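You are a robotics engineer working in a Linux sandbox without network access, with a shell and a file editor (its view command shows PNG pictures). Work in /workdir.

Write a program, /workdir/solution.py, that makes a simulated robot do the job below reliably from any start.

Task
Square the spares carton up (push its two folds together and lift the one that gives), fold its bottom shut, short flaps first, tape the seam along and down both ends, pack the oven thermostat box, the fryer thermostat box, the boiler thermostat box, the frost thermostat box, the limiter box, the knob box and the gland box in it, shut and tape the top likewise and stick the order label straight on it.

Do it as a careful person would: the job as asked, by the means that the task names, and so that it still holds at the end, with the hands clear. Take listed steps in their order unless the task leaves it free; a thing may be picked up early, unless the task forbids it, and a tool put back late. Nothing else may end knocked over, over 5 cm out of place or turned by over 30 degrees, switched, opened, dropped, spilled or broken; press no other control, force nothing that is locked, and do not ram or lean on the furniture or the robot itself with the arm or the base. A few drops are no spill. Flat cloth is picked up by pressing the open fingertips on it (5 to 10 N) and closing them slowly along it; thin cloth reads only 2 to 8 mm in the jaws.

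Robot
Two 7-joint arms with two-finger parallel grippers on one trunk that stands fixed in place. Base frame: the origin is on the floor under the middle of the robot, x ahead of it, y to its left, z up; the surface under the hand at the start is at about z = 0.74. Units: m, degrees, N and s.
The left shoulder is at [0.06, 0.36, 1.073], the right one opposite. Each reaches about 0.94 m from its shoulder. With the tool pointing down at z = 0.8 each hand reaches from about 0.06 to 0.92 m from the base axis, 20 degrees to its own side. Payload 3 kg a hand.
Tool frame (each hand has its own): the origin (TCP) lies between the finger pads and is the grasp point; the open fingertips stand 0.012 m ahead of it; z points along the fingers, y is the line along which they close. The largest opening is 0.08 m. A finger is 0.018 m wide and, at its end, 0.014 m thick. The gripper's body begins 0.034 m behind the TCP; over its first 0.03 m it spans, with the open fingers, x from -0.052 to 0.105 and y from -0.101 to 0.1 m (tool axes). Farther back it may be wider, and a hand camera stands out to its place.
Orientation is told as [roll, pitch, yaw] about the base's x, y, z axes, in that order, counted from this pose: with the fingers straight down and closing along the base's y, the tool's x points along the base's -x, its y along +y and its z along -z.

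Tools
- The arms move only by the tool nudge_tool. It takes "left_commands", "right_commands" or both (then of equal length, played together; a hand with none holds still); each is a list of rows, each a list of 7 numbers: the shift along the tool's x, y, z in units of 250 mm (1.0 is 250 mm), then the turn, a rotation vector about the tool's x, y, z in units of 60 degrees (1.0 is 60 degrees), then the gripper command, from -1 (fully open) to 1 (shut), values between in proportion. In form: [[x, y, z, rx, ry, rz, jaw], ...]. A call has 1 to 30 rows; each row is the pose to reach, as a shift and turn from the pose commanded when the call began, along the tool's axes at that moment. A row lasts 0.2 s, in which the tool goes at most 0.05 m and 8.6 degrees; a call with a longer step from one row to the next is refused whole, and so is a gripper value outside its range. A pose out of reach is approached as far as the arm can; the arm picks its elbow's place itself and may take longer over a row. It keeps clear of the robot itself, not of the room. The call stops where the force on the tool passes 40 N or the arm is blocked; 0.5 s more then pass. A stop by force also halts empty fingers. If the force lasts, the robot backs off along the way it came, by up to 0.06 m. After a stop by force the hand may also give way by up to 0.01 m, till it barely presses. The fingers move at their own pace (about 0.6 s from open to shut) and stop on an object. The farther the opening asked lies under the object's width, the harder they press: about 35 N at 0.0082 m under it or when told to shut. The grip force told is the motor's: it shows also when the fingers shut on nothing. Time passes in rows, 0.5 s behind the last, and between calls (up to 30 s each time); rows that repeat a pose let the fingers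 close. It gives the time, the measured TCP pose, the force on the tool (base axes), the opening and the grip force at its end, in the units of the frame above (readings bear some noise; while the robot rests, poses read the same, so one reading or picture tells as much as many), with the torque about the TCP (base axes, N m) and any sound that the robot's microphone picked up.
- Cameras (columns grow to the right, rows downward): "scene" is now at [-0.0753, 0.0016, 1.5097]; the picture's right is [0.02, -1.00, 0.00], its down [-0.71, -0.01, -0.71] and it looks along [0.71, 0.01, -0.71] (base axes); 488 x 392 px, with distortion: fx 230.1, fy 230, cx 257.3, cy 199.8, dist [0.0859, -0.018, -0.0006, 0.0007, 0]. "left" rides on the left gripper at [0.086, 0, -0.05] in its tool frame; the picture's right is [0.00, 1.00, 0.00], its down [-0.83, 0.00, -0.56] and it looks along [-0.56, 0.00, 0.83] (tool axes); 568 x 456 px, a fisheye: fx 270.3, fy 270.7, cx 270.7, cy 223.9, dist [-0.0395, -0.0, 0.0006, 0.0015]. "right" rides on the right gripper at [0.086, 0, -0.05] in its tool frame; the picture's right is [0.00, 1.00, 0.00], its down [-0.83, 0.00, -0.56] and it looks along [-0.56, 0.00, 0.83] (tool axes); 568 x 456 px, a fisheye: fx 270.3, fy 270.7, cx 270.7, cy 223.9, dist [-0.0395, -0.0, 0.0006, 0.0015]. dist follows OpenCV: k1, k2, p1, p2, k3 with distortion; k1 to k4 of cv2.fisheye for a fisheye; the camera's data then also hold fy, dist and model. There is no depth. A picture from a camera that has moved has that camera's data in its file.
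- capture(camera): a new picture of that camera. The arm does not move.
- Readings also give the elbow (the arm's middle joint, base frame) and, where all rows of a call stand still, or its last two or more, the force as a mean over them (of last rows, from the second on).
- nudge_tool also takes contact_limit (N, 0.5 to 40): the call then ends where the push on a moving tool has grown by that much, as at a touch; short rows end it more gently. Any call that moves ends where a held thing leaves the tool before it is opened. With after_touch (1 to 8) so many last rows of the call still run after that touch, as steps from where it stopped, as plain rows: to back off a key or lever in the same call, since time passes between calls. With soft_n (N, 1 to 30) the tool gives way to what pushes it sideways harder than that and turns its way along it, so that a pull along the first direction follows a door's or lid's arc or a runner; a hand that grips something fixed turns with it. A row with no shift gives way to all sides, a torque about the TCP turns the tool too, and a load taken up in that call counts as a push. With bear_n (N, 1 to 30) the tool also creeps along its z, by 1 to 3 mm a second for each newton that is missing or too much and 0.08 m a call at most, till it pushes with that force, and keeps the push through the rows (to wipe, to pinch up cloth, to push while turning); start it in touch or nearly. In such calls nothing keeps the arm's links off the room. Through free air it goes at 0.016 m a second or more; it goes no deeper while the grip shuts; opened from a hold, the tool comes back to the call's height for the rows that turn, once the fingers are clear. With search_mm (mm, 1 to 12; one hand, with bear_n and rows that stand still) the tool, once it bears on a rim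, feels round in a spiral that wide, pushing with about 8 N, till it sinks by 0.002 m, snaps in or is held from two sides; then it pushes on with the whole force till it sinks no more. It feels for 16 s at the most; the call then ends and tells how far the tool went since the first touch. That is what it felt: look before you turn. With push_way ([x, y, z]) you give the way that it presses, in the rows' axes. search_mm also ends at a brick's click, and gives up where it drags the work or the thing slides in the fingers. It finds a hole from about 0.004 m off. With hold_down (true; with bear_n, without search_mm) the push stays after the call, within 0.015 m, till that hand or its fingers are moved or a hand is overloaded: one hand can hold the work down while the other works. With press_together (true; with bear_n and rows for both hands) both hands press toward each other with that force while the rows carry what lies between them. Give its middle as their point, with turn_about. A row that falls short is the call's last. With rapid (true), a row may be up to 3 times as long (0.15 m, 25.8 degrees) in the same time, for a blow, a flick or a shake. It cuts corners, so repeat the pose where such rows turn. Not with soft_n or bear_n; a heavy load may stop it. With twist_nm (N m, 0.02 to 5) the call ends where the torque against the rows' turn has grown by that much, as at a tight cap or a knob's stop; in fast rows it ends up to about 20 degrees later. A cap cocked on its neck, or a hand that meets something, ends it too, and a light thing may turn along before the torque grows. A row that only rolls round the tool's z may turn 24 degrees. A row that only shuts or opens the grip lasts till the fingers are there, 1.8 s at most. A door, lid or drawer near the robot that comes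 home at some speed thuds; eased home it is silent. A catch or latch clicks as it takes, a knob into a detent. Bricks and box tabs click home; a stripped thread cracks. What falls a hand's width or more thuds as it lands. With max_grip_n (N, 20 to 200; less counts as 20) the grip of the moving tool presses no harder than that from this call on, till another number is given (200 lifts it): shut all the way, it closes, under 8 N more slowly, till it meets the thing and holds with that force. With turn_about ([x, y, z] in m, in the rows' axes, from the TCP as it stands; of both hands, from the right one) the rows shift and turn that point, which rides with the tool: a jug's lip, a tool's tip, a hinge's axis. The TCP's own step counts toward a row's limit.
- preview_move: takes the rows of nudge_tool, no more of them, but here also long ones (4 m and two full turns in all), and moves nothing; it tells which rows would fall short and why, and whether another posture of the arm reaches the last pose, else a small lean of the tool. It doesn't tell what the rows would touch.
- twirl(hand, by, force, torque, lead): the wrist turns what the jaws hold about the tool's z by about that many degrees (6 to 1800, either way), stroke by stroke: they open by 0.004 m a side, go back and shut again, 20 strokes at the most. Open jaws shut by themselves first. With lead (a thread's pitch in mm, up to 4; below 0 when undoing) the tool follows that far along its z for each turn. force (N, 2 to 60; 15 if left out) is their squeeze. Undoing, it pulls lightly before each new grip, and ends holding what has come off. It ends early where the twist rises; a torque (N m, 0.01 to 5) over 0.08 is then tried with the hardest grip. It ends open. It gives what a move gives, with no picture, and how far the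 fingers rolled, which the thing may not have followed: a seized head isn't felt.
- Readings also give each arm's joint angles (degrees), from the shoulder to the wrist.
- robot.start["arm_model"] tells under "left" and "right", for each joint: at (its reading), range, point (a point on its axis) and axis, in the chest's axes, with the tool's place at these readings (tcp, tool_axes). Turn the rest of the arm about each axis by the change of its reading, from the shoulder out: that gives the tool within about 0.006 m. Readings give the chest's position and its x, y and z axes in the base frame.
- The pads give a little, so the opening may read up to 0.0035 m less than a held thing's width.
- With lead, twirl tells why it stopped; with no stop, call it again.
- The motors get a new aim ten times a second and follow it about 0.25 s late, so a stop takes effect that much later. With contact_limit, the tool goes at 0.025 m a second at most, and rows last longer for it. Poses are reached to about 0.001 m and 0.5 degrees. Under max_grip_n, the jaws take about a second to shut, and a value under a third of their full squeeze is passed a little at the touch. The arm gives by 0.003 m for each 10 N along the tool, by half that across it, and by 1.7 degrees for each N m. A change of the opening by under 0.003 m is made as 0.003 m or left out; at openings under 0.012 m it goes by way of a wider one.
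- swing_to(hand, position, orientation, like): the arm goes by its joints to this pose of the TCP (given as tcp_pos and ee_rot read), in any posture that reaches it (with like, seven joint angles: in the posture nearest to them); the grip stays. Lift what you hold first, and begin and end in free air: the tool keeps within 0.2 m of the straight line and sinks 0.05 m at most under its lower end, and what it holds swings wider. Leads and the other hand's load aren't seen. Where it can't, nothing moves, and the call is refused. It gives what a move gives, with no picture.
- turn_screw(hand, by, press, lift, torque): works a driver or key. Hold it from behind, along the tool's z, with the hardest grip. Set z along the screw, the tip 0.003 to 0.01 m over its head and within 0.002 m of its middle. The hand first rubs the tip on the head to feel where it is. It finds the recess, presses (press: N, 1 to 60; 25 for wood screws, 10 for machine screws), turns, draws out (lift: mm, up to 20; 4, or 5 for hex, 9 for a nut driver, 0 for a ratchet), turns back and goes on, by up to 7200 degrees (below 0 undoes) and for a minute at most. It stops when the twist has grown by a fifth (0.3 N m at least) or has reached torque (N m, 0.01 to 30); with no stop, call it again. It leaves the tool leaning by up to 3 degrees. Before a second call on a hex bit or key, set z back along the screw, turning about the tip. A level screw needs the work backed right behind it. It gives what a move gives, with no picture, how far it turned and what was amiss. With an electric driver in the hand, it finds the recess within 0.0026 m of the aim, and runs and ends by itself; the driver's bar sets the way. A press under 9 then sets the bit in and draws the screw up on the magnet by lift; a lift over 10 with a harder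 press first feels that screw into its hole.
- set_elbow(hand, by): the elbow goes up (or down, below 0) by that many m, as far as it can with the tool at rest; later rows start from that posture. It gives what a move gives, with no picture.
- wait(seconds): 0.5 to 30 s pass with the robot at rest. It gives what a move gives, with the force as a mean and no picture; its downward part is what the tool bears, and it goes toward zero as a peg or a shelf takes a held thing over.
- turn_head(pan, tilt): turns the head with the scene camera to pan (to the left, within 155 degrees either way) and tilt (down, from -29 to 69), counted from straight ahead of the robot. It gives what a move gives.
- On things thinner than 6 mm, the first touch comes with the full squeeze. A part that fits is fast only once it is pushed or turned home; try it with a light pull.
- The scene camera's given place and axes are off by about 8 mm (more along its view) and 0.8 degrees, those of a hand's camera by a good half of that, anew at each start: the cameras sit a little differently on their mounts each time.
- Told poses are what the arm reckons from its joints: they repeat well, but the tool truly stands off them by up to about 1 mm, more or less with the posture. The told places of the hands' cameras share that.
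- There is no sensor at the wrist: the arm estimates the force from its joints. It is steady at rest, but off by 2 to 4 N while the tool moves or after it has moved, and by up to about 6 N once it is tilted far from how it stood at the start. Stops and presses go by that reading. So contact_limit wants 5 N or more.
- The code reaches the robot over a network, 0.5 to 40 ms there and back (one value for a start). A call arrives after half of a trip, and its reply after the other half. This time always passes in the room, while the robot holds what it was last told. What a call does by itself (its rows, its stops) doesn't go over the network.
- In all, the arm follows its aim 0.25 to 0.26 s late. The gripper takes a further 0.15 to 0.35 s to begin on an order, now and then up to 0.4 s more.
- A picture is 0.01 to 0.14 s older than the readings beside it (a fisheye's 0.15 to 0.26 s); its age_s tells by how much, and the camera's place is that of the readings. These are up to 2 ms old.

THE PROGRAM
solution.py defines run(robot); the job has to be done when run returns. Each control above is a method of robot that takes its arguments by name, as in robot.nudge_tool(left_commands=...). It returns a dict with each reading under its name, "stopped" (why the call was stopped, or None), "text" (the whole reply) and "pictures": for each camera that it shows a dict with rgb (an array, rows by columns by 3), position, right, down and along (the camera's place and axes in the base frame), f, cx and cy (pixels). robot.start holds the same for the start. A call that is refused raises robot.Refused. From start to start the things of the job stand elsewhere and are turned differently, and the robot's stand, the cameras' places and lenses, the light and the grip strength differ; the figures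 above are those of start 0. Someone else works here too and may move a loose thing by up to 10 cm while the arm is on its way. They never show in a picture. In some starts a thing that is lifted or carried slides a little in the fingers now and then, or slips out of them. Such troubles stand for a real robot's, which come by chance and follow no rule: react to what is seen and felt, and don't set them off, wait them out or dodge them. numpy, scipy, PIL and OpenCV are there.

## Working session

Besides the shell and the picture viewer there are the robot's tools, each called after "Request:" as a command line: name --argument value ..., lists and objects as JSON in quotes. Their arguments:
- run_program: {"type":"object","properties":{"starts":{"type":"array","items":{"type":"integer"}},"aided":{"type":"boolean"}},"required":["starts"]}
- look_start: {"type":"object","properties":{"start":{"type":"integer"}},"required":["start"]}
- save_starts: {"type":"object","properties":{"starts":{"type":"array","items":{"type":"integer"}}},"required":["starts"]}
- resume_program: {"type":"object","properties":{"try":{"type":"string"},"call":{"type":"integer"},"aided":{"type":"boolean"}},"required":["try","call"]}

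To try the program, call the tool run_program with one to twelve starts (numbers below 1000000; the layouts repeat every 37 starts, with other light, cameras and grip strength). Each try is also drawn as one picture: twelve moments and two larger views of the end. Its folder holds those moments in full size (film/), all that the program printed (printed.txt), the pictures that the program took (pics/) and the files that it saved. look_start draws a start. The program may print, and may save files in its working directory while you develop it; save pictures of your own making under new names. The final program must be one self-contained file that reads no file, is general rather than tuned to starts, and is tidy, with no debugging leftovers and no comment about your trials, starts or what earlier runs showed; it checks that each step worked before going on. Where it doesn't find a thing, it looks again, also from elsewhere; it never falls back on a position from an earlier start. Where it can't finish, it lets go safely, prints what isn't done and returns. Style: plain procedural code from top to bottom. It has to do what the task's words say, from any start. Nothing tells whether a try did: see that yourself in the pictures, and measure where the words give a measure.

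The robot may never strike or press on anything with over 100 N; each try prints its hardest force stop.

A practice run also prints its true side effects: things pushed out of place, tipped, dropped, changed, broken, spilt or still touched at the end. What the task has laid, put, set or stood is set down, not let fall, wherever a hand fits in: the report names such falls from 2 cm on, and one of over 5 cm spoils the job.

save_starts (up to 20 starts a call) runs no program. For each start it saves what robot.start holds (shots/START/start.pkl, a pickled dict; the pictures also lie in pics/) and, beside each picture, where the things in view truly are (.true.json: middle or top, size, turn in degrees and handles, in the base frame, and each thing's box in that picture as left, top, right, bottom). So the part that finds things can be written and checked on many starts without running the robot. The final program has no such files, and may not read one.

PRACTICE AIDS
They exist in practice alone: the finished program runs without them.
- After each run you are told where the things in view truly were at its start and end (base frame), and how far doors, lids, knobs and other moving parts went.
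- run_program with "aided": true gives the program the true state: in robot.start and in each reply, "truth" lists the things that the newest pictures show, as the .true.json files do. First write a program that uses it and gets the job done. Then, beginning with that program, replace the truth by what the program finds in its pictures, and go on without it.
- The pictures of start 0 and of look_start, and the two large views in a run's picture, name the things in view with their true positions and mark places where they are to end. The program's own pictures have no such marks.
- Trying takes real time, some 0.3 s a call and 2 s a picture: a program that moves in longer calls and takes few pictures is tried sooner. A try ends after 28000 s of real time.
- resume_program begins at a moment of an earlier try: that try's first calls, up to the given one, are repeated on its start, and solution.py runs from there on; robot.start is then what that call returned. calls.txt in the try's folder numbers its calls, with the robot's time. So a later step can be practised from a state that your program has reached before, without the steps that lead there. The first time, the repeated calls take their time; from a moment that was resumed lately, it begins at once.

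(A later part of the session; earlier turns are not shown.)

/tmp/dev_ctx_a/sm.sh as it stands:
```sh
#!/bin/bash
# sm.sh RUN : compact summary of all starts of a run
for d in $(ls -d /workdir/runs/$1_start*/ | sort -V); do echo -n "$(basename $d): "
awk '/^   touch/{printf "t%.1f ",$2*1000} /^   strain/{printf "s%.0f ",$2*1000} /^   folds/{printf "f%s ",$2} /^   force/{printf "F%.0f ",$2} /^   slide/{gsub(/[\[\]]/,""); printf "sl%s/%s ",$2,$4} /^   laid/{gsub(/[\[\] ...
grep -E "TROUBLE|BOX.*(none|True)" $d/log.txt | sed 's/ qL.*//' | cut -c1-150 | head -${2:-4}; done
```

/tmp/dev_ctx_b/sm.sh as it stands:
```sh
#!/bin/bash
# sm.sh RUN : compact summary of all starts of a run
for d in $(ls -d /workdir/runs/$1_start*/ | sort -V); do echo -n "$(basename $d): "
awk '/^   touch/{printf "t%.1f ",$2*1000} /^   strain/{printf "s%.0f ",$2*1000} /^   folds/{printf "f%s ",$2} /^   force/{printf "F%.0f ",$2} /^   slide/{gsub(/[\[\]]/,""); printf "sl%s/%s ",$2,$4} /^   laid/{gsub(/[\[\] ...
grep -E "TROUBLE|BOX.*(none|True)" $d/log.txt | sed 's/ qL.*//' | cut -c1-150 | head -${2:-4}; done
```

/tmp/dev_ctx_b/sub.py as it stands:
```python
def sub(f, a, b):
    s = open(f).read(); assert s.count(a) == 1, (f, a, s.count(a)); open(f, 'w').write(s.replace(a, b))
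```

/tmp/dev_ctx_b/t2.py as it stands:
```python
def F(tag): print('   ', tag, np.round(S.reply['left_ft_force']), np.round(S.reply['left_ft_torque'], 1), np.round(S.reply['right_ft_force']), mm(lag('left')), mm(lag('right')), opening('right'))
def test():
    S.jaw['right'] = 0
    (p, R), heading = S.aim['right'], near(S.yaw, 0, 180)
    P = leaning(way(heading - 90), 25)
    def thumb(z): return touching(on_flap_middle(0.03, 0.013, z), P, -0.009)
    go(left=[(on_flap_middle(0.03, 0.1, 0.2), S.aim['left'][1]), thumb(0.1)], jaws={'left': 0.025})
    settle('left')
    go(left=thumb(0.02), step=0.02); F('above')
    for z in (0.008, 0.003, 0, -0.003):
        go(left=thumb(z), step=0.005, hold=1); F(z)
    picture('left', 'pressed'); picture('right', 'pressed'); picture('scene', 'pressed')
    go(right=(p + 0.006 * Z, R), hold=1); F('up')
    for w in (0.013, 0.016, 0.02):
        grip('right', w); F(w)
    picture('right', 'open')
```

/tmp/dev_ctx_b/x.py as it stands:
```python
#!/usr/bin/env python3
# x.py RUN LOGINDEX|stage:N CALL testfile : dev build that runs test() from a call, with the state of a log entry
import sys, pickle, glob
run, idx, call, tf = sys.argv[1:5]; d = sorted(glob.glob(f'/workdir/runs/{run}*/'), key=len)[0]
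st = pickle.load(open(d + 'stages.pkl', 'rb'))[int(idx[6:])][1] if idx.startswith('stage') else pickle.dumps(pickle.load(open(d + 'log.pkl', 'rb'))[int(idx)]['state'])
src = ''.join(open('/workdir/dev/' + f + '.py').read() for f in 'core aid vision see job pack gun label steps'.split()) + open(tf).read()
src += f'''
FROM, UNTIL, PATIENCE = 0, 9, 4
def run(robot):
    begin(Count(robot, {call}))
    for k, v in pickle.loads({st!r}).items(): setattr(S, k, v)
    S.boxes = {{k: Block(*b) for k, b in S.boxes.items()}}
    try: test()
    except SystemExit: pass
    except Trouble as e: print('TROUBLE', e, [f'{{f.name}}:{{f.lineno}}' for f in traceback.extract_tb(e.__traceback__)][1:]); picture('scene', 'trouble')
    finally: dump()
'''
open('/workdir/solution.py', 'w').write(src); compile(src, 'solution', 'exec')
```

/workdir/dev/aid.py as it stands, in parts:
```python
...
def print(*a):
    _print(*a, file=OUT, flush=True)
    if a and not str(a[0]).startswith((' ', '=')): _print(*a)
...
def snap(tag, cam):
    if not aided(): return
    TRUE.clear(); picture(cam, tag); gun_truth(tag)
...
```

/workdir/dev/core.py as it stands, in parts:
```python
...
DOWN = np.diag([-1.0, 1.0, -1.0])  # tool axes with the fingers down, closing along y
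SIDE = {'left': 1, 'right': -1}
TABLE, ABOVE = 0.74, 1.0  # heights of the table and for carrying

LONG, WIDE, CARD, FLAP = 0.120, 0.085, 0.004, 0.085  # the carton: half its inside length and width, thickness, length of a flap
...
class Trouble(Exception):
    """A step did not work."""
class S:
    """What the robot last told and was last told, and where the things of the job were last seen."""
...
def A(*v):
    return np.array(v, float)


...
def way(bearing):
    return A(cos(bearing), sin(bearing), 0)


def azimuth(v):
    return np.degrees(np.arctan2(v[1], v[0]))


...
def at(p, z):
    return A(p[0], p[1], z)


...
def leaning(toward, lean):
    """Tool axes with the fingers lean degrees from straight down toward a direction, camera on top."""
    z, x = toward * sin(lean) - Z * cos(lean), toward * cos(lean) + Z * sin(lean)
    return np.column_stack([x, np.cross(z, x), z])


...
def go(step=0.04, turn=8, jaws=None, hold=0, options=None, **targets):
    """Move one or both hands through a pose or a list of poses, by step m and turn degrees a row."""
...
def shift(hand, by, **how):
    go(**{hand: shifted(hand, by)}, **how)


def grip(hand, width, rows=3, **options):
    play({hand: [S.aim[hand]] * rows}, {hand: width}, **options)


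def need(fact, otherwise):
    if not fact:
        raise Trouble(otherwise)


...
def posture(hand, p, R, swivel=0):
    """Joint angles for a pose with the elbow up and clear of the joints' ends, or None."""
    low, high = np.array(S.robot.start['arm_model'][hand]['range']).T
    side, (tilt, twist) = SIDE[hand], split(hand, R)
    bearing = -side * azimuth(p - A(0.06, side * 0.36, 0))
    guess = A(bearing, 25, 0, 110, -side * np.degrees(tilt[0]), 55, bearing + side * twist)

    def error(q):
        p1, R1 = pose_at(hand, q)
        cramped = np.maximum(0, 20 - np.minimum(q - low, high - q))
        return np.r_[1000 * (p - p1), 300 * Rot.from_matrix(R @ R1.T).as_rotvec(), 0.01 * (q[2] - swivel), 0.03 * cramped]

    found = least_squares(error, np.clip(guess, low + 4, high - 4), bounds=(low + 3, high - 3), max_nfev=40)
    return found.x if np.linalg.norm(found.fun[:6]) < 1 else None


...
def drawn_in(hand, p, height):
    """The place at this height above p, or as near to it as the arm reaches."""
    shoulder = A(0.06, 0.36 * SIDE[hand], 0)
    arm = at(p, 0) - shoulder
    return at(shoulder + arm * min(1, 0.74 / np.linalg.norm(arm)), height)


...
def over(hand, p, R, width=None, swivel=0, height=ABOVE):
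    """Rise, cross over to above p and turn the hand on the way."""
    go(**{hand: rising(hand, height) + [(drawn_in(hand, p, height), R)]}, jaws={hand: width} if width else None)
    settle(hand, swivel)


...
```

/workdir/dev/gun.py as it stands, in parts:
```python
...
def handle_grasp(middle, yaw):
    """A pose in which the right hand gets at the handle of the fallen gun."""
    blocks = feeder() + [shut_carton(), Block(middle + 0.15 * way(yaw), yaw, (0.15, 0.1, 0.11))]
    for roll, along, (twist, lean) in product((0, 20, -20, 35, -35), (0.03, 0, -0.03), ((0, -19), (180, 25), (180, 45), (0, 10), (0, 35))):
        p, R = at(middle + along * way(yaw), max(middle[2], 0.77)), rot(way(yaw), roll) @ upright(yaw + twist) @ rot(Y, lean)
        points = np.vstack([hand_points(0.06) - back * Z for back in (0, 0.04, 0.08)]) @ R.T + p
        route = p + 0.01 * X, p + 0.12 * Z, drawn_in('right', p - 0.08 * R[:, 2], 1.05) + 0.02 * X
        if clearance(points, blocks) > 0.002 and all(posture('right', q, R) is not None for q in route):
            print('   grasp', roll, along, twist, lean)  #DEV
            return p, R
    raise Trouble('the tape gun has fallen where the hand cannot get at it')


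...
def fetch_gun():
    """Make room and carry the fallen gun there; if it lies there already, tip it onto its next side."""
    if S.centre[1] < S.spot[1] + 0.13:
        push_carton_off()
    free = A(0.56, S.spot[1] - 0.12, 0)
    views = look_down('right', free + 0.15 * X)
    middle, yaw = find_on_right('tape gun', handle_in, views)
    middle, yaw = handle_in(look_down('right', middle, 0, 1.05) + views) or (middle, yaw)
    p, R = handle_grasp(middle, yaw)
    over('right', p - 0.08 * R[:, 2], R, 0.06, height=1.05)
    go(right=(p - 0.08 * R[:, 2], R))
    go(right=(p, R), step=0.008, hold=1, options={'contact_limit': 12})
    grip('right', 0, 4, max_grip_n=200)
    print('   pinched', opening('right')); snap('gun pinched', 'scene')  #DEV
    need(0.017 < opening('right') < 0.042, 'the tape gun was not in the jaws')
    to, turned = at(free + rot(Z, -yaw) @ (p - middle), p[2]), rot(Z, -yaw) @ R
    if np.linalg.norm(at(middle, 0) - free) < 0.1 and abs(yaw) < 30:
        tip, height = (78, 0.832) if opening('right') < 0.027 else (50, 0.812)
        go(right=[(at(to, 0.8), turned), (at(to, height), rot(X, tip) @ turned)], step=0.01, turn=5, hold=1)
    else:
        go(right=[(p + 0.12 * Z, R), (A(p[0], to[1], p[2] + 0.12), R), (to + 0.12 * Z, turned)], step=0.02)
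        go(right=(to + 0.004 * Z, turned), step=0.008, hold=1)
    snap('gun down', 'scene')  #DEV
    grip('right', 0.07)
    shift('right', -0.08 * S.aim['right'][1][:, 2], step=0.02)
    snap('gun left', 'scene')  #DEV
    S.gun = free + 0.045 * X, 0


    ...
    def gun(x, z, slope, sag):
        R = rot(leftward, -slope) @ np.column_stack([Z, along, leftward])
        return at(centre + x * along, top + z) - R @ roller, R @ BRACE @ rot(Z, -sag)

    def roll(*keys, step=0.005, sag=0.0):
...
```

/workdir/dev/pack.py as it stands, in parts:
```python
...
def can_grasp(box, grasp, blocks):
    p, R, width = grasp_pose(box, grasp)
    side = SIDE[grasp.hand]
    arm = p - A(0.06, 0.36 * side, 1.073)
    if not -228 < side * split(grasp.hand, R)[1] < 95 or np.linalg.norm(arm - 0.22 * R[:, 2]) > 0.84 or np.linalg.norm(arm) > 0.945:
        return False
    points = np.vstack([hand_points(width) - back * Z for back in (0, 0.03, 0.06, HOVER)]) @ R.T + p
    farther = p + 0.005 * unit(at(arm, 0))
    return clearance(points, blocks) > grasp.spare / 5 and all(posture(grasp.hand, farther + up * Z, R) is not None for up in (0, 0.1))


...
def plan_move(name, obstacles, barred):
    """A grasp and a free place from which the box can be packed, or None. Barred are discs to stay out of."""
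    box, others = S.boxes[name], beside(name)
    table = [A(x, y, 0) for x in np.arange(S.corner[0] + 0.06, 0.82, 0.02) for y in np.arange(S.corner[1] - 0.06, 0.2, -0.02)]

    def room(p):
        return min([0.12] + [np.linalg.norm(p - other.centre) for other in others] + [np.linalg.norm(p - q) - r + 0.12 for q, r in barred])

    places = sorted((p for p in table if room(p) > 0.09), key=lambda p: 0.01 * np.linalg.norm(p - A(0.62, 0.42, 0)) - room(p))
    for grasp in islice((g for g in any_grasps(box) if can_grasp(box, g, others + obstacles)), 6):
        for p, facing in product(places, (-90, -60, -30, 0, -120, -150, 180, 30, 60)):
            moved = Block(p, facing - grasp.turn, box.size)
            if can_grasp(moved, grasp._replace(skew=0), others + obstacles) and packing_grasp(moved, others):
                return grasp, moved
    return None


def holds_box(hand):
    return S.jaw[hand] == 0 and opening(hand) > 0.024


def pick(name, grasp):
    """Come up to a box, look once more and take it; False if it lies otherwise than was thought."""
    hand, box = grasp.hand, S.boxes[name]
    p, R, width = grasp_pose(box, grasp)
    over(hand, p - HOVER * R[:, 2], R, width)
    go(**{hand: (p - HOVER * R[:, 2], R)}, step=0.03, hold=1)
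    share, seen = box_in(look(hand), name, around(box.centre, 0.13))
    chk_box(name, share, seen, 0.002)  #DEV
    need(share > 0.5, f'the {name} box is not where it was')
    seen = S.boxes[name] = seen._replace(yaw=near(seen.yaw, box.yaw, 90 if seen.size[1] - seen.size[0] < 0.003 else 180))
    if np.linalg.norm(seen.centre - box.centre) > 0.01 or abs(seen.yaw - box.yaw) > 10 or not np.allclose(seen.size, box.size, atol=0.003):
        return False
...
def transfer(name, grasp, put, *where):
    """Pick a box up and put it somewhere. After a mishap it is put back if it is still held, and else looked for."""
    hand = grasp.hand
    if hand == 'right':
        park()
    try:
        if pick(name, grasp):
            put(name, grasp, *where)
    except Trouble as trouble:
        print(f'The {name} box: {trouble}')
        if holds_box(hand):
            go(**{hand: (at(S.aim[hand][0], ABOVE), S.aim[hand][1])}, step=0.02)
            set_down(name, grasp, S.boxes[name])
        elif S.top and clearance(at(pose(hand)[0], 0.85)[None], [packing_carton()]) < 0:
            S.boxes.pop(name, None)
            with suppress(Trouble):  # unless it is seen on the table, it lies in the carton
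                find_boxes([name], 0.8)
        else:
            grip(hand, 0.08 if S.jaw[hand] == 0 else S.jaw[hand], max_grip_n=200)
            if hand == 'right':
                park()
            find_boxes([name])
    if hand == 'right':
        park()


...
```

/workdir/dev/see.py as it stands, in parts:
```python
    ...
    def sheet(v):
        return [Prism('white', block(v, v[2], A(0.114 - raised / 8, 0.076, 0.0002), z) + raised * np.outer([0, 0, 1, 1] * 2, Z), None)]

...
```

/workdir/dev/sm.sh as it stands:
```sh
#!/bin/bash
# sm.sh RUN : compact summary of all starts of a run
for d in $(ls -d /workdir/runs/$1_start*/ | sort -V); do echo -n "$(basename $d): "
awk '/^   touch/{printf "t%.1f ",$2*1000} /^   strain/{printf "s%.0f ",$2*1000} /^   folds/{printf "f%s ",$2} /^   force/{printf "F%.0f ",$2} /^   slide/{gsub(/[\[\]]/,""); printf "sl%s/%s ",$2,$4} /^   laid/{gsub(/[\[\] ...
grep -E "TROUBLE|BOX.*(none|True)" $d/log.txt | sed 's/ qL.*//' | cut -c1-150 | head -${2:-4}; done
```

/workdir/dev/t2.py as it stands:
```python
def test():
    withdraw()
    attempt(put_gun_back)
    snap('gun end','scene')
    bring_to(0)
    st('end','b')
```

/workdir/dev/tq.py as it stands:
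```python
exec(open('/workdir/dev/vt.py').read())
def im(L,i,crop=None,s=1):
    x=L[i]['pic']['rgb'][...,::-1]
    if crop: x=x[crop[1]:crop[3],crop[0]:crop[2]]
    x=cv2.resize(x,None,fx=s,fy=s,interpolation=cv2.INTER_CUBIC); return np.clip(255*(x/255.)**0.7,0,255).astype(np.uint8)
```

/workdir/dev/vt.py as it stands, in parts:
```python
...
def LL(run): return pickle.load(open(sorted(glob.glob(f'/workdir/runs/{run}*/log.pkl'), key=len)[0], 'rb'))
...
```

```bash
cd /workdir/dev; ./sm.sh 122 3; for k in 320 322; do echo == $k; awk '/gun gripped/{n=NR} {a[NR]=$0} END{for(i=n;i<=NR;i++)print a[i]}' /workdir/runs/122_start$k/log.txt | sed 's/dtype=float32//; s/array//g' | grep -v settle | cut -c1-170 | head -24; done
cat > /tmp/q.py <<'E'
exec(open('/workdir/dev/tq.py').read())
ims=[]
for k in (320,322):
    L=LL(f'122_start{k}')
    T=[i for i,e in enumerate(L) if e['tag']=='trouble']; F=[i for i,e in enumerate(L) if e['tag']=='fetch_gun']
    print(k,[(i,L[i]['call']) for i in T],F)
    ims+=[im(L,T[0],(150,60,400,260),2.27),im(L,F[0]),im(L,F[1]),im(L,F[-1])]
sheet(ims,4,500)
E
python3 /tmp/q.py
```

```text
122_start311: c0.93 f0.59 t7.4 s8 aside0.01 F21 sl1/0.75 F21 sl0/0.75 laid-2,-2,-0.0  [-0 -45 845] 1.0 0 troubles 0 t 1086 calls 556
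122_start312: c0.96 f0.78 t6.4 s8 F38 sl2/0.65 F38 sl1/0.71 laid-3,-1,-0.1  [-1 -44 845] 2.0 0 troubles 1 t 1056 calls 542
   TROUBLE call 283 t 546 ['pack_boxes:1788', 'pack:1324', 'transfer:1294', 'grip:182']
122_start313: c0.99 f0.64 t6.5 s8 aside0.01 F21 sl1/0.77 F21 sl1/0.75 laid-0,2,-0.3  [1 -39 845] 0.0 0 troubles 0 t 1005 calls 514
122_start314: c0.98 f0.63 t6.9 s8 F28 sl1/0.81 F28 sl1/0.75 laid1,0,-0.1  [1 -40 845] 0.0 0 troubles 0 t 1030 calls 522
122_start315: c0.97 f0.67 t6.9 s8 aside0.04 F38 sl1/0.82 aside0.04 F36 sl1/0.8 laid-2,-1,-0.1  [-1 -43 845] 1.0 0 troubles 0 t 1065 calls 558
122_start316: c0.99 f0.56 t5.9 s7 aside0.01 F30 sl0/0.77 F30 sl1/0.83 laid-1,1,-0.0  [-0 -40 845] 1.0 0 troubles 0 t 1054 calls 543
122_start317: c1.0 f0.57 t6.4 s7 aside0.03 F24 sl1/0.74 aside0.03 F25 sl0/0.7 laid1,-2,0.1  [1 -44 845] 0.0 0 troubles 0 t 1081 calls 552
122_start318: c0.99 f0.57 t7.1 s8 F26 sl1/0.73 F26 sl1/0.69 laid1,1,-0.1  [1 -40 845] 1.0 0 troubles 0 t 1053 calls 542
122_start319: c0.95 f0.62 t7.2 s8 F38 sl2/0.71 F38 sl1/0.73 laid0,1,0.2  [-1 -39 845] 1.0 0 troubles 0 t 1078 calls 548
122_start320: c0.99 f0.53 t6.9 s8 aside0.01 F38 sl2/0.75 F38 
   TROUBLE call 435 t 836 ['tape_seam:1764', 'tape:1535', 'go:165']
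   TROUBLE call 473 t 899 ['put_gun_back:1508', 'find_gun:1426']
   TROUBLE call 512 t 959 ['put_gun_back:1508', 'find_gun:1426']
122_start321: c0.97 f0.46 t7.0 s8 F35 sl2/0.78 F36 sl3/0.78 laid-2,-0,1.5  [1 -49 845] 2.0 0 troubles 0 t 1055 calls 543
122_start322: c0.99 f0.54 t6.8 s8 F30 
   TROUBLE call 160 t 307 ['tape_seam:1764', 'tape:1535', 'go:165']
   TROUBLE call 189 t 356 ['put_gun_back:1508', 'find_gun:1426']
   TROUBLE call 212 t 384 ['put_gun_back:1508', 'find_gun:1426']
== 320
   gun gripped [-38 17 -1] 0.0 0 0.0221
   force 37.9
tape_seam: stopped in row 27 (right hand): the held thing left the tool; the commanded pose is now the measured one
   TROUBLE call 435 t 836 ['tape_seam:1764', 'tape:1535', 'go:165'] qL[-56 35 38 106 50 85 49] qR[-4 48 22 65 60 66 73]
   carton [0 0] -0.2 sk1 0.99 err [-0 -0] -0.2
   turned F [-3 2 -1] [1 1 -0] lag [0 0 0] [-1 1 -0] th=90  [635 216 748] 0.0
   handle ('[971 -147 772]', ([153.,   2., -10.]), ([0.2, 0.2], )) 0.6
   handle ('[941 -118 779]', ([10., 19.,  5.]), ([0.46, 0.05], )) 0.5
   handle ('[966 -135 778]', ([-23.,  -7.,  -1.]), ([0.29, 0.19], )) 0.59
   handle ('[948 -120 776]', ([26., 15.,  2.]), ([0.48, 0.12], )) 0.87
   handle ('[951 -140 794]', ([-27.,  -1., -12.]), ([0.31, 0.1 ], )) 0.58
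put_gun_back: the tape gun has fallen where the hand cannot get at it
   TROUBLE call 473 t 899 ['put_gun_back:1508', 'find_gun:1426'] qL[-55 34 37 106 51 86 49] qR[17 38 -3 67 2 75 14]
   handle ('[973 -148 772]', ([152.,   2., -11.]), ([0.21, 0.2 ], )) 0.58
   handle ('[941 -118 779]', ([10., 20.,  5.]), ([0.46, 0.05], )) 0.52
   handle ('[963 -133 780]', ([-21.,  -6.,  -2.]), ([0.31, 0.16], )) 0.6
   handle ('[943 -119 774]', ([23., 16.,  3.]), ([0.51, 0.11], )) 0.8
   handle ('[952 -141 790]', ([154.,  -6., -12.]), ([0.1 , 0.31], )) 0.56
   grasp 0 -0.03 180 45
   pinched 0.0
   gun pinched [38 19 44] 127.0 90 0.0
put_gun_back: the tape gun was not in the jaws
   TROUBLE call 512 t 959 ['put_gun_back:1508', 'find_gun:1426'] qL[-59 28 39 101 53 94 57] qR[  4  86  23  43 -26  10 -182]
   handle ('[971 -133 777]', ([140.,   5.,  -5.]), ([0.2 , 0.29], )) 0.62
== 322
   gun gripped [-41 18 -0] 4.0 0 0.022
   force 30.2
tape_seam: stopped in row 29 (right hand): the held thing left the tool; the commanded pose is now the measured one
   TROUBLE call 160 t 307 ['tape_seam:1764', 'tape:1535', 'go:165'] qL[ -3 26 -14 110 74 97 41] qR[-4 43 18 62 61 74 78]
   carton [-6 9] 2.9 sk-0 0.91 err [-0 0] 0.9
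   turned F [-0 3 3] [2 1 -1] lag [1 -0 1] [-1 0 -0] th=90  [630 113 921] 0.0
   handle ('[903 33 768]', ([46.,  3., -8.]), ([0.2 , 0.65], )) 0.97
   handle ('[902 31 766]', ([47., -1., -8.]), ([0.25, 0.7 ], )) 0.96
put_gun_back: the tape gun has fallen where the hand cannot get at it
   TROUBLE call 189 t 356 ['put_gun_back:1508', 'find_gun:1426'] qL[ -5 26 -13 110 74 96 41] qR[20 38 8 66 -5 76 27]
   handle ('[903 32 767]', ([47.,  2., -7.]), ([0.18, 0.66], )) 1.0
   handle ('[906 34 763]', ([47.,  2., -7.]), ([0.23, 0.7 ], )) 0.93
put_gun_back: the tape gun has fallen where the hand cannot get at it
   TROUBLE call 212 t 384 ['put_gun_back:1508', 'find_gun:1426'] qL[ -7 18 -14 107 72 102 50] qR[19 38 10 66 -6 76 28]
   handle ('[904 33 768]', ([47.,  5., -8.]), ([0.17, 0.66], )) 1.0
   handle ('[902 32 766]', ([47.,  2., -8.]), ([0.23, 0.69], )) 0.96
put_gun_back: the tape gun has fallen where the hand cannot get at it
   TROUBLE call 236 t 410 ['put_gun_back:1508', 'find_gun:1426'] qL[-10 20 -15 104 70 105 51] qR[18 38 11 66 -7 76 28]
tape_seam: the tape gun has fallen where the hand cannot get at it
   TROUBLE call 241 t 415 ['tape_seam:1760'] qL[-12 21 -16 101 70 108 51] qR[18 39 11 58 -7 84 28]
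320 [(92, 436), (105, 474), (116, 513), (124, 541), (125, 546)] [100, 104, 110, 114, 121, 123]
322 [(36, 161), (46, 190), (53, 213), (60, 237), (61, 242)] [44, 45, 51, 52, 58, 59]
```

View /workdir/view/a.png

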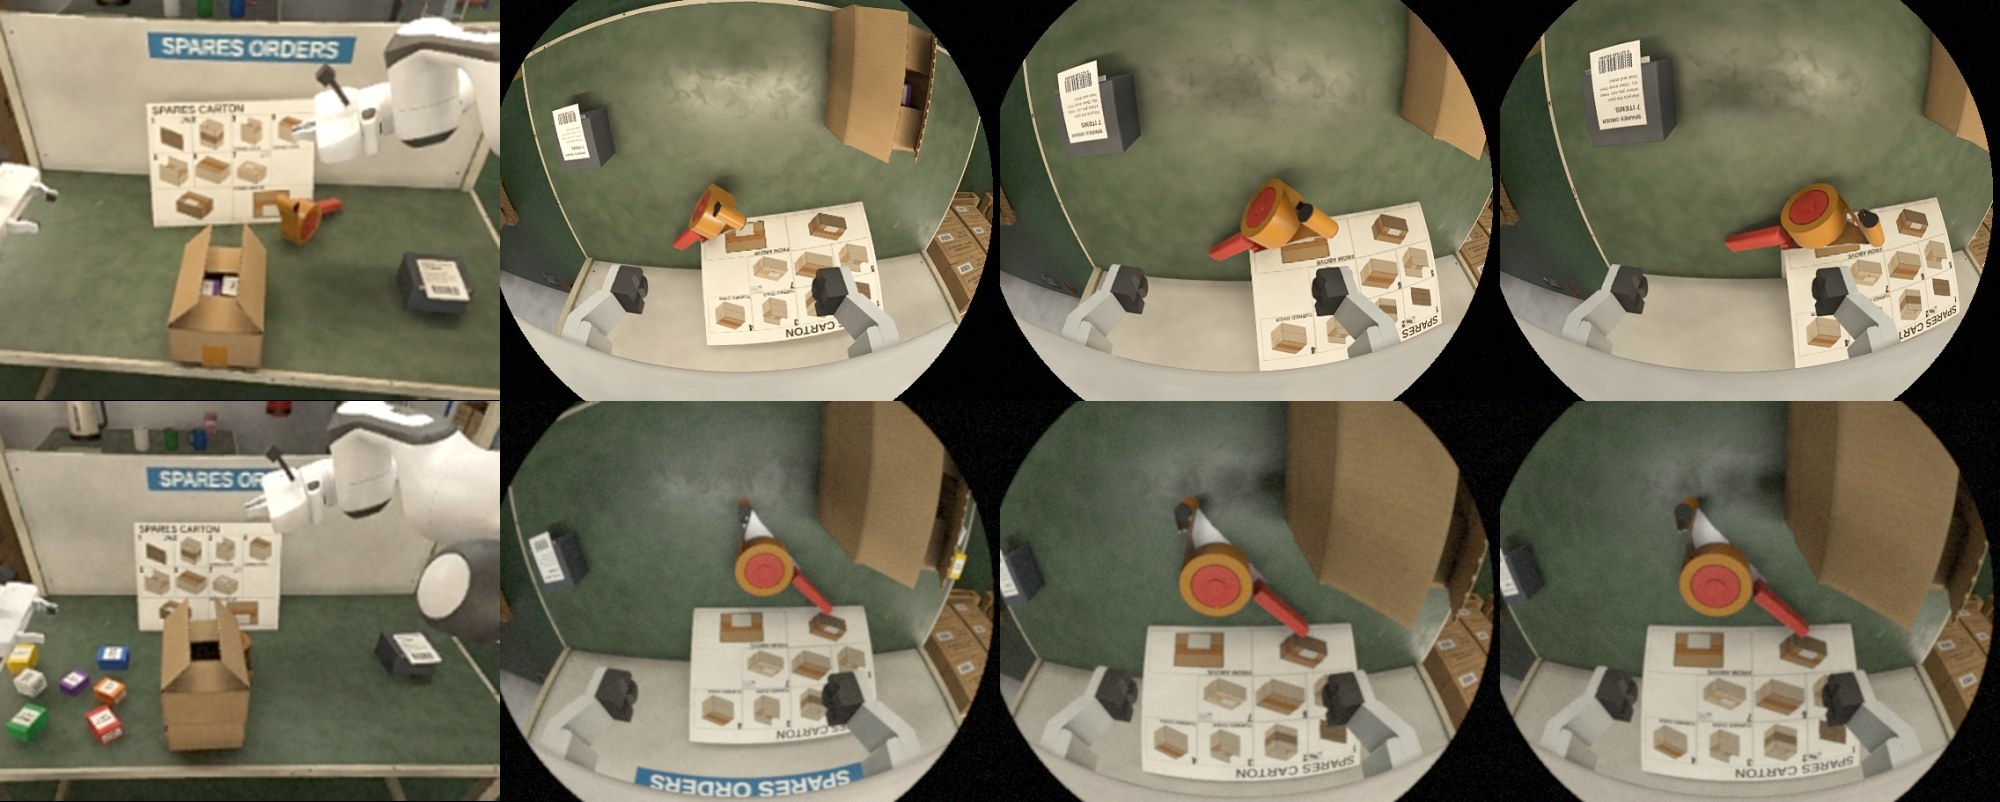

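```bash
cd /workdir/runs; grep -n -B8 -A8 "TROUBLE" 122_start312/log.txt | cut -c1-200; sed -n 279,288p 122_start312/calls.txt; echo; echo "gun pickups:" $(cat $(ls -d 09[5-9]_*/log.txt 10*_*/log.txt 11[0-5]_*/log.txt 122_*/log.txt) | grep -c "gun gripped"); grep -H -A1 -E "^(tape_seam|take_gun|put_gun_back):.*(left the tool|slid|slipped)" 09[2-9]_*/log.txt 10*_*/log.txt 11[0-5]_*/log.txt 122_*/log.txt | grep -v '^--' | sed 's/the commanded.*//; s/qL.*//; s/.log.txt//' | paste - - | cut -c1-210
cd /workdir/dev; cat > /tmp/q.py <<'E'
exec(open('/workdir/dev/tq.py').read())
L=LL('122_start312')
T=[i for i,e in enumerate(L) if e['tag']=='trouble'][0]
for i in range(T-2,T+5): print(i,L[i]['tag'],L[i]['call'],np.round(L[i]['pose']['left'][0],3),L[i]['open']['left'],[(t['centre'],t['yaw'],t['tilt']) for t in L[i]['truth'] if 'boiler' in t['name']])
E
python3 /tmp/q.py
```

```text
96-   carton [5 1] 90.9 sk-0 0.91 err [1 -0] 0.9
97-   set 0.0508 0.0001 False
98-   gripped fryer thermostat 0.0508 514.2
99-   carton [5 0] 90.9 sk-0 0.90 err [1 0] 0.9
100-   settle left (array([  12.,   36.,   34.,   83.,  -40.,   92., -126.]), array([  29.,   32.,   11.,   84.,  -28.,   86., -133.])) [0 -0 0]
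101-   set 0.0508 -0.0017 False
102-The boiler thermostat box: stopped in row 4 (left hand): the force on the tool changed by as much as was asked; the commanded pose now lies on the row's line, as far along as the tool got
103-pack_boxes: stopped in row 3 (left hand): the force on the tool passed its limit at 40 N (the readings are from after the stop); the commanded pose is now the measured one
104:   TROUBLE call 283 t 546 ['pack_boxes:1788', 'pack:1324', 'transfer:1294', 'grip:182'] qL[ 7 40 -7 104  8 36 -33] qR[-23 26  8 110 67 90 43]
105-   carton [3 1] 90.5 sk-1 0.86 err [-1 1] 0.5
106-   BOX frost thermostat 0.67 [602 315] err [-1 -0] 0 False 0 66
107-   gripped boiler thermostat 0.0508 581.0
108-   carton [5 0] 90.8 sk-0 0.90 err [1 0] 0.8
109-   settle left (array([29., 31.,  1., 85., -0., 64., 31.]), array([  8.,  35.,  29.,  84., -17.,  66.,  41.])) [0 -1 -0]
110-   set 0.0508 -0.0015 False
111-   gripped frost thermostat 0.0508 608.4
112-   carton [5 0] 90.6 sk-1 0.90 err [1 0] 0.6
279 540.7 s nudge_tool
280 540.7 s capture
281 542.4 s nudge_tool
282 544.0 s nudge_tool
283 545.5 s nudge_tool
284 545.5 s capture
285 546.7 s nudge_tool
286 550.1 s nudge_tool
287 551.2 s nudge_tool
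288 552.8 s nudge_tool

gun pickups: 168
092_start14:tape_seam: stopped in row 1 (right hand): the held thing left the tool; 	092_start14-   TROUBLE call 389 t 757 ['tape_seam:1432', 'tape:1261', 'go:162'] 
107_start9:take_gun: stopped in row 5 (right hand): the held thing left the tool; 	107_start9-   TROUBLE call 423 t 849 ['take_gun:1282', 'go:162'] 
107_start9:tape_seam: stopped in row 4 (right hand): the held thing left the tool; 	107_start9-   TROUBLE call 552 t 1102 ['tape_seam:1542', 'tape:1328', 'go:162'] 
108_start9:take_gun: stopped in row 5 (right hand): the held thing left the tool; 	108_start9-   TROUBLE call 422 t 848 ['take_gun:1288', 'go:162'] 
109_start45:take_gun: stopped in row 8 (right hand): the held thing left the tool; 	109_start45-   TROUBLE call 129 t 242 ['take_gun:1294', 'go:162'] 
110_start66:tape_seam: stopped in row 10 (right hand): the held thing left the tool; 	110_start66-   TROUBLE call 439 t 825 ['tape_seam:1588', 'tape:1372', 'go:165'] 
112_start71:take_gun: stopped in row 5 (right hand): the held thing left the tool; 	112_start71-   TROUBLE call 477 t 892 ['take_gun:1336', 'go:165'] 
112_start97:take_gun: stopped in row 5 (right hand): the held thing left the tool; 	112_start97-   TROUBLE call 512 t 967 ['take_gun:1336', 'go:165'] 
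115_start303:tape_seam: stopped in row 15 (right hand): the held thing left the tool; 	115_start303-   TROUBLE call 147 t 288 ['tape_seam:1680', 'tape:1451', 'go:165'] 
115_start306:tape_seam: stopped in row 10 (right hand): the held thing left the tool; 	115_start306-   TROUBLE call 414 t 797 ['tape_seam:1680', 'tape:1451', 'go:165'] 
115_start309:take_gun: stopped in row 6 (right hand): the held thing left the tool; 	115_start309-   TROUBLE call 434 t 824 ['take_gun:1400', 'go:165'] 
122_start320:tape_seam: stopped in row 27 (right hand): the held thing left the tool; 	122_start320-   TROUBLE call 435 t 836 ['tape_seam:1764', 'tape:1535', 'go:165'] 
122_start322:tape_seam: stopped in row 29 (right hand): the held thing left the tool; 	122_start322-   TROUBLE call 160 t 307 ['tape_seam:1764', 'tape:1535', 'go:165'] 
61 stow 268 [0.576 0.526 0.834] 0.0508 [([0.717, 0.344, 0.76], 61.0, 0)]
62 pick 280 [0.705 0.352 0.865] 0.0699 [([0.717, 0.344, 0.76], 61.0, 0)]
63 trouble 284 [0.705 0.352 0.792] 0.0699 [([0.707, 0.281, 0.76], 57.0, 0)]
64 find_carton 291 [0.635 0.335 0.999] 0.0798 [([0.707, 0.281, 0.76], 57.0, 0)]
65 find_carton 291 [0.635 0.335 0.999] 0.0798 [([0.707, 0.281, 0.76], 57.0, 0)]
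66 find_boxes 294 [0.601 0.321 1.14 ] 0.0798 [([0.707, 0.281, 0.76], 57.0, 0)]
67 find_boxes 297 [0.72  0.301 1.139] 0.0798 [([0.707, 0.281, 0.76], 57.0, 0)]
```

```bash
cd /workdir/dev; cp gun.py old/gun_122.py; cp pack.py old/pack_122.py; cat > /tmp/e.py <<'E'
from sub import sub
sub('pack.py','''            grip(hand, 0.08 if S.jaw[hand] == 0 else S.jaw[hand], max_grip_n=200)
''','''            if S.jaw[hand] == 0:
                grip(hand, 0.08, max_grip_n=200)
            shift(hand, 0.02 * Z, step=0.01)
''')
sub('gun.py','''    """A pose in which the right hand gets at the handle of the fallen gun."""''','''    """A pose in which the right hand gets at the handle of the fallen gun, or None."""''')
sub('gun.py','''    raise Trouble('the tape gun has fallen where the hand cannot get at it')
''','''    return None


def rake_gun(head):
    """Sweep the fingertips in from the left, as far out as the arm reaches, to draw the gun nearer by its roll."""
    def tips(turn, reach, z):
        out = way(azimuth(head - SHOULDER['right']) + turn)
        return at(SHOULDER['right'] + reach * out, z), leaning(out, 33)

    need(np.linalg.norm(at(head, 0) - SHOULDER['right']) < 0.88, 'the tape gun has fallen where the hand cannot get at it')
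    over('right', *tips(7, 0.86, 0), 0.002, height=1.05)
    go(right=[tips(7, 0.8, 0.95), tips(7, 0.862, 0.83)], step=0.02)
    with suppress(Trouble):
        go(right=tips(7, 0.862, 0.787), step=0.005, options={'contact_limit': 10})
    z = S.aim['right'][0][2]
    go(right=[tips(1, 0.862, z), tips(-4, 0.83, z), tips(-9, 0.75, z), tips(-8, 0.75, 0.9)], step=0.008)
    snap('gun raked', 'scene')  #DEV
''')
sub('gun.py','''    p, R = handle_grasp(middle, yaw)
''','''    grasp = handle_grasp(middle, yaw)
    if not grasp:
        rake_gun(middle + 0.12 * way(yaw))
        return
    p, R = grasp
''')
sub('core.py',"SIDE = {'left': 1, 'right': -1}\n","SIDE = {'left': 1, 'right': -1}\nSHOULDER = {hand: 0.06 * X + 0.36 * side * Y for hand, side in SIDE.items()}  # seen from above\n")
sub('core.py',"azimuth(p - A(0.06, side * 0.36, 0))","azimuth(p - SHOULDER[hand])")
sub('core.py','''    shoulder = A(0.06, 0.36 * SIDE[hand], 0)
    arm = at(p, 0) - shoulder
    return at(shoulder + arm''','''    arm = at(p, 0) - SHOULDER[hand]
    return at(SHOULDER[hand] + arm''')
sub('pack.py',"arm = p - A(0.06, 0.36 * side, 1.073)","arm = p - at(SHOULDER[grasp.hand], 1.073)")
E
PYTHONPATH=. python3 /tmp/e.py; cat > /tmp/q.py <<'E'
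exec(open('/workdir/dev/tq.py').read())
for lean in (28,33,38):
  for b in (15,25,32):
    out=way(b); print(lean,b,[max([r for r in np.arange(0.8,0.92,0.005) if posture('right',at(SHOULDER['right']+r*out,z),leaning(out,lean)) is not None]).round(3) for z in (0.787,0.83,0.95)])
E
python3 /tmp/q.py; ./x.py 122_start322 36 160 t2.py
```

```text
28 15 [np.float64(0.88), np.float64(0.885), np.float64(0.895)]
28 25 [np.float64(0.88), np.float64(0.885), np.float64(0.895)]
28 32 [np.float64(0.88), np.float64(0.885), np.float64(0.895)]
33 15 [np.float64(0.885), np.float64(0.895), np.float64(0.905)]
33 25 [np.float64(0.885), np.float64(0.895), np.float64(0.905)]
33 32 [np.float64(0.885), np.float64(0.895), np.float64(0.905)]
38 15 [np.float64(0.895), np.float64(0.9), np.float64(0.915)]
38 25 [np.float64(0.895), np.float64(0.9), np.float64(0.915)]
38 32 [np.float64(0.895), np.float64(0.9), np.float64(0.915)]
```

```bash
cd /workdir/dev; sed -i 's/0\.862/0.878/g; s/tips(-4, 0.83, z)/tips(-4, 0.84, z)/' gun.py; ./x.py 122_start322 36 160 t2.py
```

```text
(no output)
```

Request:
resume_program --try "122_start322" --call 160 --aided true

```text
start 322: the program ran to its end; ended at 469 s after 98 calls; force stops 3, the hardest at 58 N; side effects: none; picture: runs/123_start322/film.png
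truly, at the start (base frame, m): spares carton middle [0.629, 0.005, 0.742], turned -80.0 degrees; oven thermostat box middle [0.565, 0.229, 0.76], turned -55.0 degrees; spares carton inside top [0.585, -0.002, 0.828], turned -80.0 degrees; fryer thermostat box middle [0.832, 0.061, 0.76], turned 147.0 degrees; boiler thermostat box middle [0.853, 0.206, 0.76], turned -46.0 degrees; frost thermostat box middle [0.574, 0.402, 0.76], turned 68.0 degrees; limiter box middle [0.675, 0.233, 0.758], turned -30.0 degrees; knob box middle [0.706, 0.436, 0.761], turned -23.0 degrees; gland box middle [0.71, 0.328, 0.755], turned 57.0 degrees; order label middle [0.775, -0.558, 0.815], turned -85.0 degrees; spares carton back bottom flap middle [0.565, -0.178, 0.752], turned to 0.0 degrees (shut 90.0, open 0.0); spares carton back wall middle [0.658, -0.162, 0.752], turned to 178.0 degrees (shut 90.0, open 0.0); spares carton front bottom flap middle [0.536, -0.011, 0.742], turned to 0.0 degrees (shut 90.0, open 0.0); spares carton back top flap middle [0.75, -0.146, 0.752], turned to 0.0 degrees (shut 90.0, open 0.0); red tape gun middle [0.656, -0.393, 0.769], turned 3.0 degrees; spares carton left bottom flap middle [0.534, 0.025, 0.749], turned to 0.0 degrees (shut 90.0, open 0.0)
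truly, at the end (base frame, m): spares carton middle [0.691, 0.066, 0.876], turned 14.0 degrees; oven thermostat box middle [0.565, 0.249, 0.76], turned -65.0 degrees; spares carton inside top [0.67, 0.15, 0.921], turned 14.0 degrees; fryer thermostat box middle [0.8, 0.482, 0.76], turned 90.0 degrees; boiler thermostat box middle [0.816, 0.246, 0.76], turned -165.0 degrees; frost thermostat box middle [0.574, 0.402, 0.76], turned 68.0 degrees; limiter box middle [0.67, 0.279, 0.758], turned -18.0 degrees; knob box middle [0.706, 0.436, 0.761], turned -23.0 degrees; gland box middle [0.71, 0.328, 0.755], turned 57.0 degrees; order label middle [0.775, -0.558, 0.815], turned -85.0 degrees; spares carton front bottom flap middle [0.683, 0.096, 0.957], turned to 46.5 degrees (shut 90.0, open 0.0); spares carton right bottom flap middle [0.746, 0.169, 0.925], turned to 87.2 degrees (shut 90.0, open 0.0); spares carton back bottom flap middle [0.655, 0.206, 0.959], turned to 41.8 degrees (shut 90.0, open 0.0); spares carton right wall middle [0.788, 0.18, 0.876], turned to 90.1 degrees (shut 90.0, open 0.0); spares carton left bottom flap middle [0.593, 0.131, 0.926], turned to 86.8 degrees (shut 90.0, open 0.0); spares carton back wall middle [0.648, 0.234, 0.876], turned to 89.9 degrees (shut 90.0, open 0.0)
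truly, parts that move: spares carton back bottom flap turns from 90 (shut) to 0 (open) degrees: 0 at the start, 0 to 90.3 on the way, 41.8 at the end; spares carton back wall turns from 90 (shut) to 0 (open) degrees: 178 at the start, 45 to 178 on the way, 89.9 at the end; spares carton front bottom flap turns from 90 (shut) to 0 (open) degrees: 0 at the start, 0 to 90.3 on the way, 46.5 at the end; spares carton back top flap turns from 90 (shut) to 0 (open) degrees: 0 at the start, -0.1 to 1.6 on the way, 1.6 at the end; spares carton left bottom flap turns from 90 (shut) to 0 (open) degrees: 0 at the start, 0 to 99.3 on the way, 86.8 at the end; spares carton left wall turns from 90 (shut) to 0 (open) degrees: 2 at the start, 2 to 135 on the way, 89.7 at the end; spares carton left top flap turns from 90 (shut) to 0 (open) degrees: 0 at the start, 0 to 0 on the way, 0 at the end; spares carton front top flap turns from 90 (shut) to 0 (open) degrees: 0 at the start, -2.6 to 1.1 on the way, -1.5 at the end
put_gun_back: stopped in row 12 (right hand): the force on the tool passed its limit at 54 N (the readings are from after the stop); the commanded pose is now the measured one
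put_gun_back: stopped in row 13 (right hand): the force on the tool passed its limit at 58 N (the readings are from after the stop); the commanded pose is now the measured one
put_gun_back: stopped in row 13 (right hand): the force on the tool passed its limit at 55 N (the readings are from after the stop); the commanded pose is now the measured one
TROUBLE stopped in row 13 (right hand): the force on the tool passed its limit at 55 N (the readings are from after the stop); the commanded pose is now the measured one ['test:1876', 'attempt:1852', 'need:188']
```

```bash
cd /workdir/dev; R=$(ls -d /workdir/runs/123_*); cat $R/log.txt | sed 's/dtype=float32//; s/array//g; s/qL.*//' | grep -v settle | cut -c1-150 | head -50
```

```text
   carton [-6 9] 3.0 sk-0 0.89 err [-0 0] 1.0
   turned F [0 2 4] [1 -0 -1] lag [-0 0 -0] [0 -0 -0] th=90  [626 118 921] 0.0
   handle ('[904 33 767]', ([47.,  2., -8.]), ([0.2 , 0.67], )) 0.97
   handle ('[903 31 764]', ([48., -1., -8.]), ([0.23, 0.7 ], )) 0.95
put_gun_back: stopped in row 12 (right hand): the force on the tool passed its limit at 54 N (the readings are from after the stop); the commanded pos
   TROUBLE call 192 t 368 ['put_gun_back:1530', 'find_gun:1448', 'fetch_gun:1415', 'rake_gun:1388', 'go:166'] 
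   handle ('[902 32 768]', ([47.,  2., -8.]), ([0.19, 0.67], )) 0.97
   handle ('[904 32 764]', ([47.,  1., -8.]), ([0.22, 0.7 ], )) 0.95
put_gun_back: stopped in row 13 (right hand): the force on the tool passed its limit at 58 N (the readings are from after the stop); the commanded pos
   TROUBLE call 221 t 415 ['put_gun_back:1530', 'find_gun:1448', 'fetch_gun:1415', 'rake_gun:1388', 'go:166'] 
   handle ('[904 32 768]', ([47.,  3., -8.]), ([0.19, 0.66], )) 1.0
   handle ('[905 33 762]', ([48.,  1., -8.]), ([0.21, 0.72], )) 0.95
put_gun_back: stopped in row 13 (right hand): the force on the tool passed its limit at 55 N (the readings are from after the stop); the commanded pos
   TROUBLE call 250 t 462 ['put_gun_back:1530', 'find_gun:1448', 'fetch_gun:1415', 'rake_gun:1388', 'go:166'] 
TROUBLE stopped in row 13 (right hand): the force on the tool passed its limit at 55 N (the readings are from after the stop); the commanded pose is n
```

```bash
cd /workdir/dev; cat > /tmp/q.py <<'E'
exec(open('/workdir/dev/tq.py').read())
L=LL('123_start322')
T=[i for i,e in enumerate(L) if e['tag']=='trouble']
for i in T: print(i,np.round(L[i]['pose']['right'][0],3))
import glob,json
for r in ('122_start322','122_start320','122_start321','121_start9','117_start303','122_start311'):
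    print(r,{(tuple(t['centre']),t['yaw'],t['tilt'],tuple(t.get('size',()))) for e in LL(r) for t in e['truth'] if 'leaflet' in t['name']})
sheet([im(L,T[0],(170,60,400,260),2.3),im(L,T[0]-1)],2)
E
python3 /tmp/q.py; grep -rh '"carton leaflet"' -A12 /workdir/shots/*/pics/*scene*.true.json | tr -d ' \n' | grep -o '"centre":\[[^]]*\]' | sort | uniq -c | sort -rn | head -8
```

```text
9 [0.808 0.044 0.918]
16 [0.803 0.054 0.908]
23 [0.805 0.052 0.907]
24 [0.791 0.043 1.1  ]
122_start322 {((1.033, -0.017, 0.873), -91.0, 0, (0.42, 0.193, 0.265))}
122_start320 {((1.049, 0.08, 0.873), -90.0, 0, (0.42, 0.193, 0.265)), ((1.074, 0.078, 0.873), -81.0, 0, (0.42, 0.193, 0.265))}
122_start321 {((0.98, -0.155, 0.873), -83.0, 0, (0.42, 0.193, 0.265))}
121_start9 {((1.049, 0.08, 0.873), -90.0, 0, (0.42, 0.193, 0.265)), ((1.068, 0.092, 0.873), -83.0, 0, (0.42, 0.193, 0.265))}
117_start303 set()
122_start311 {((0.999, 0.03, 0.873), -90.0, 0, (0.42, 0.193, 0.265))}
```

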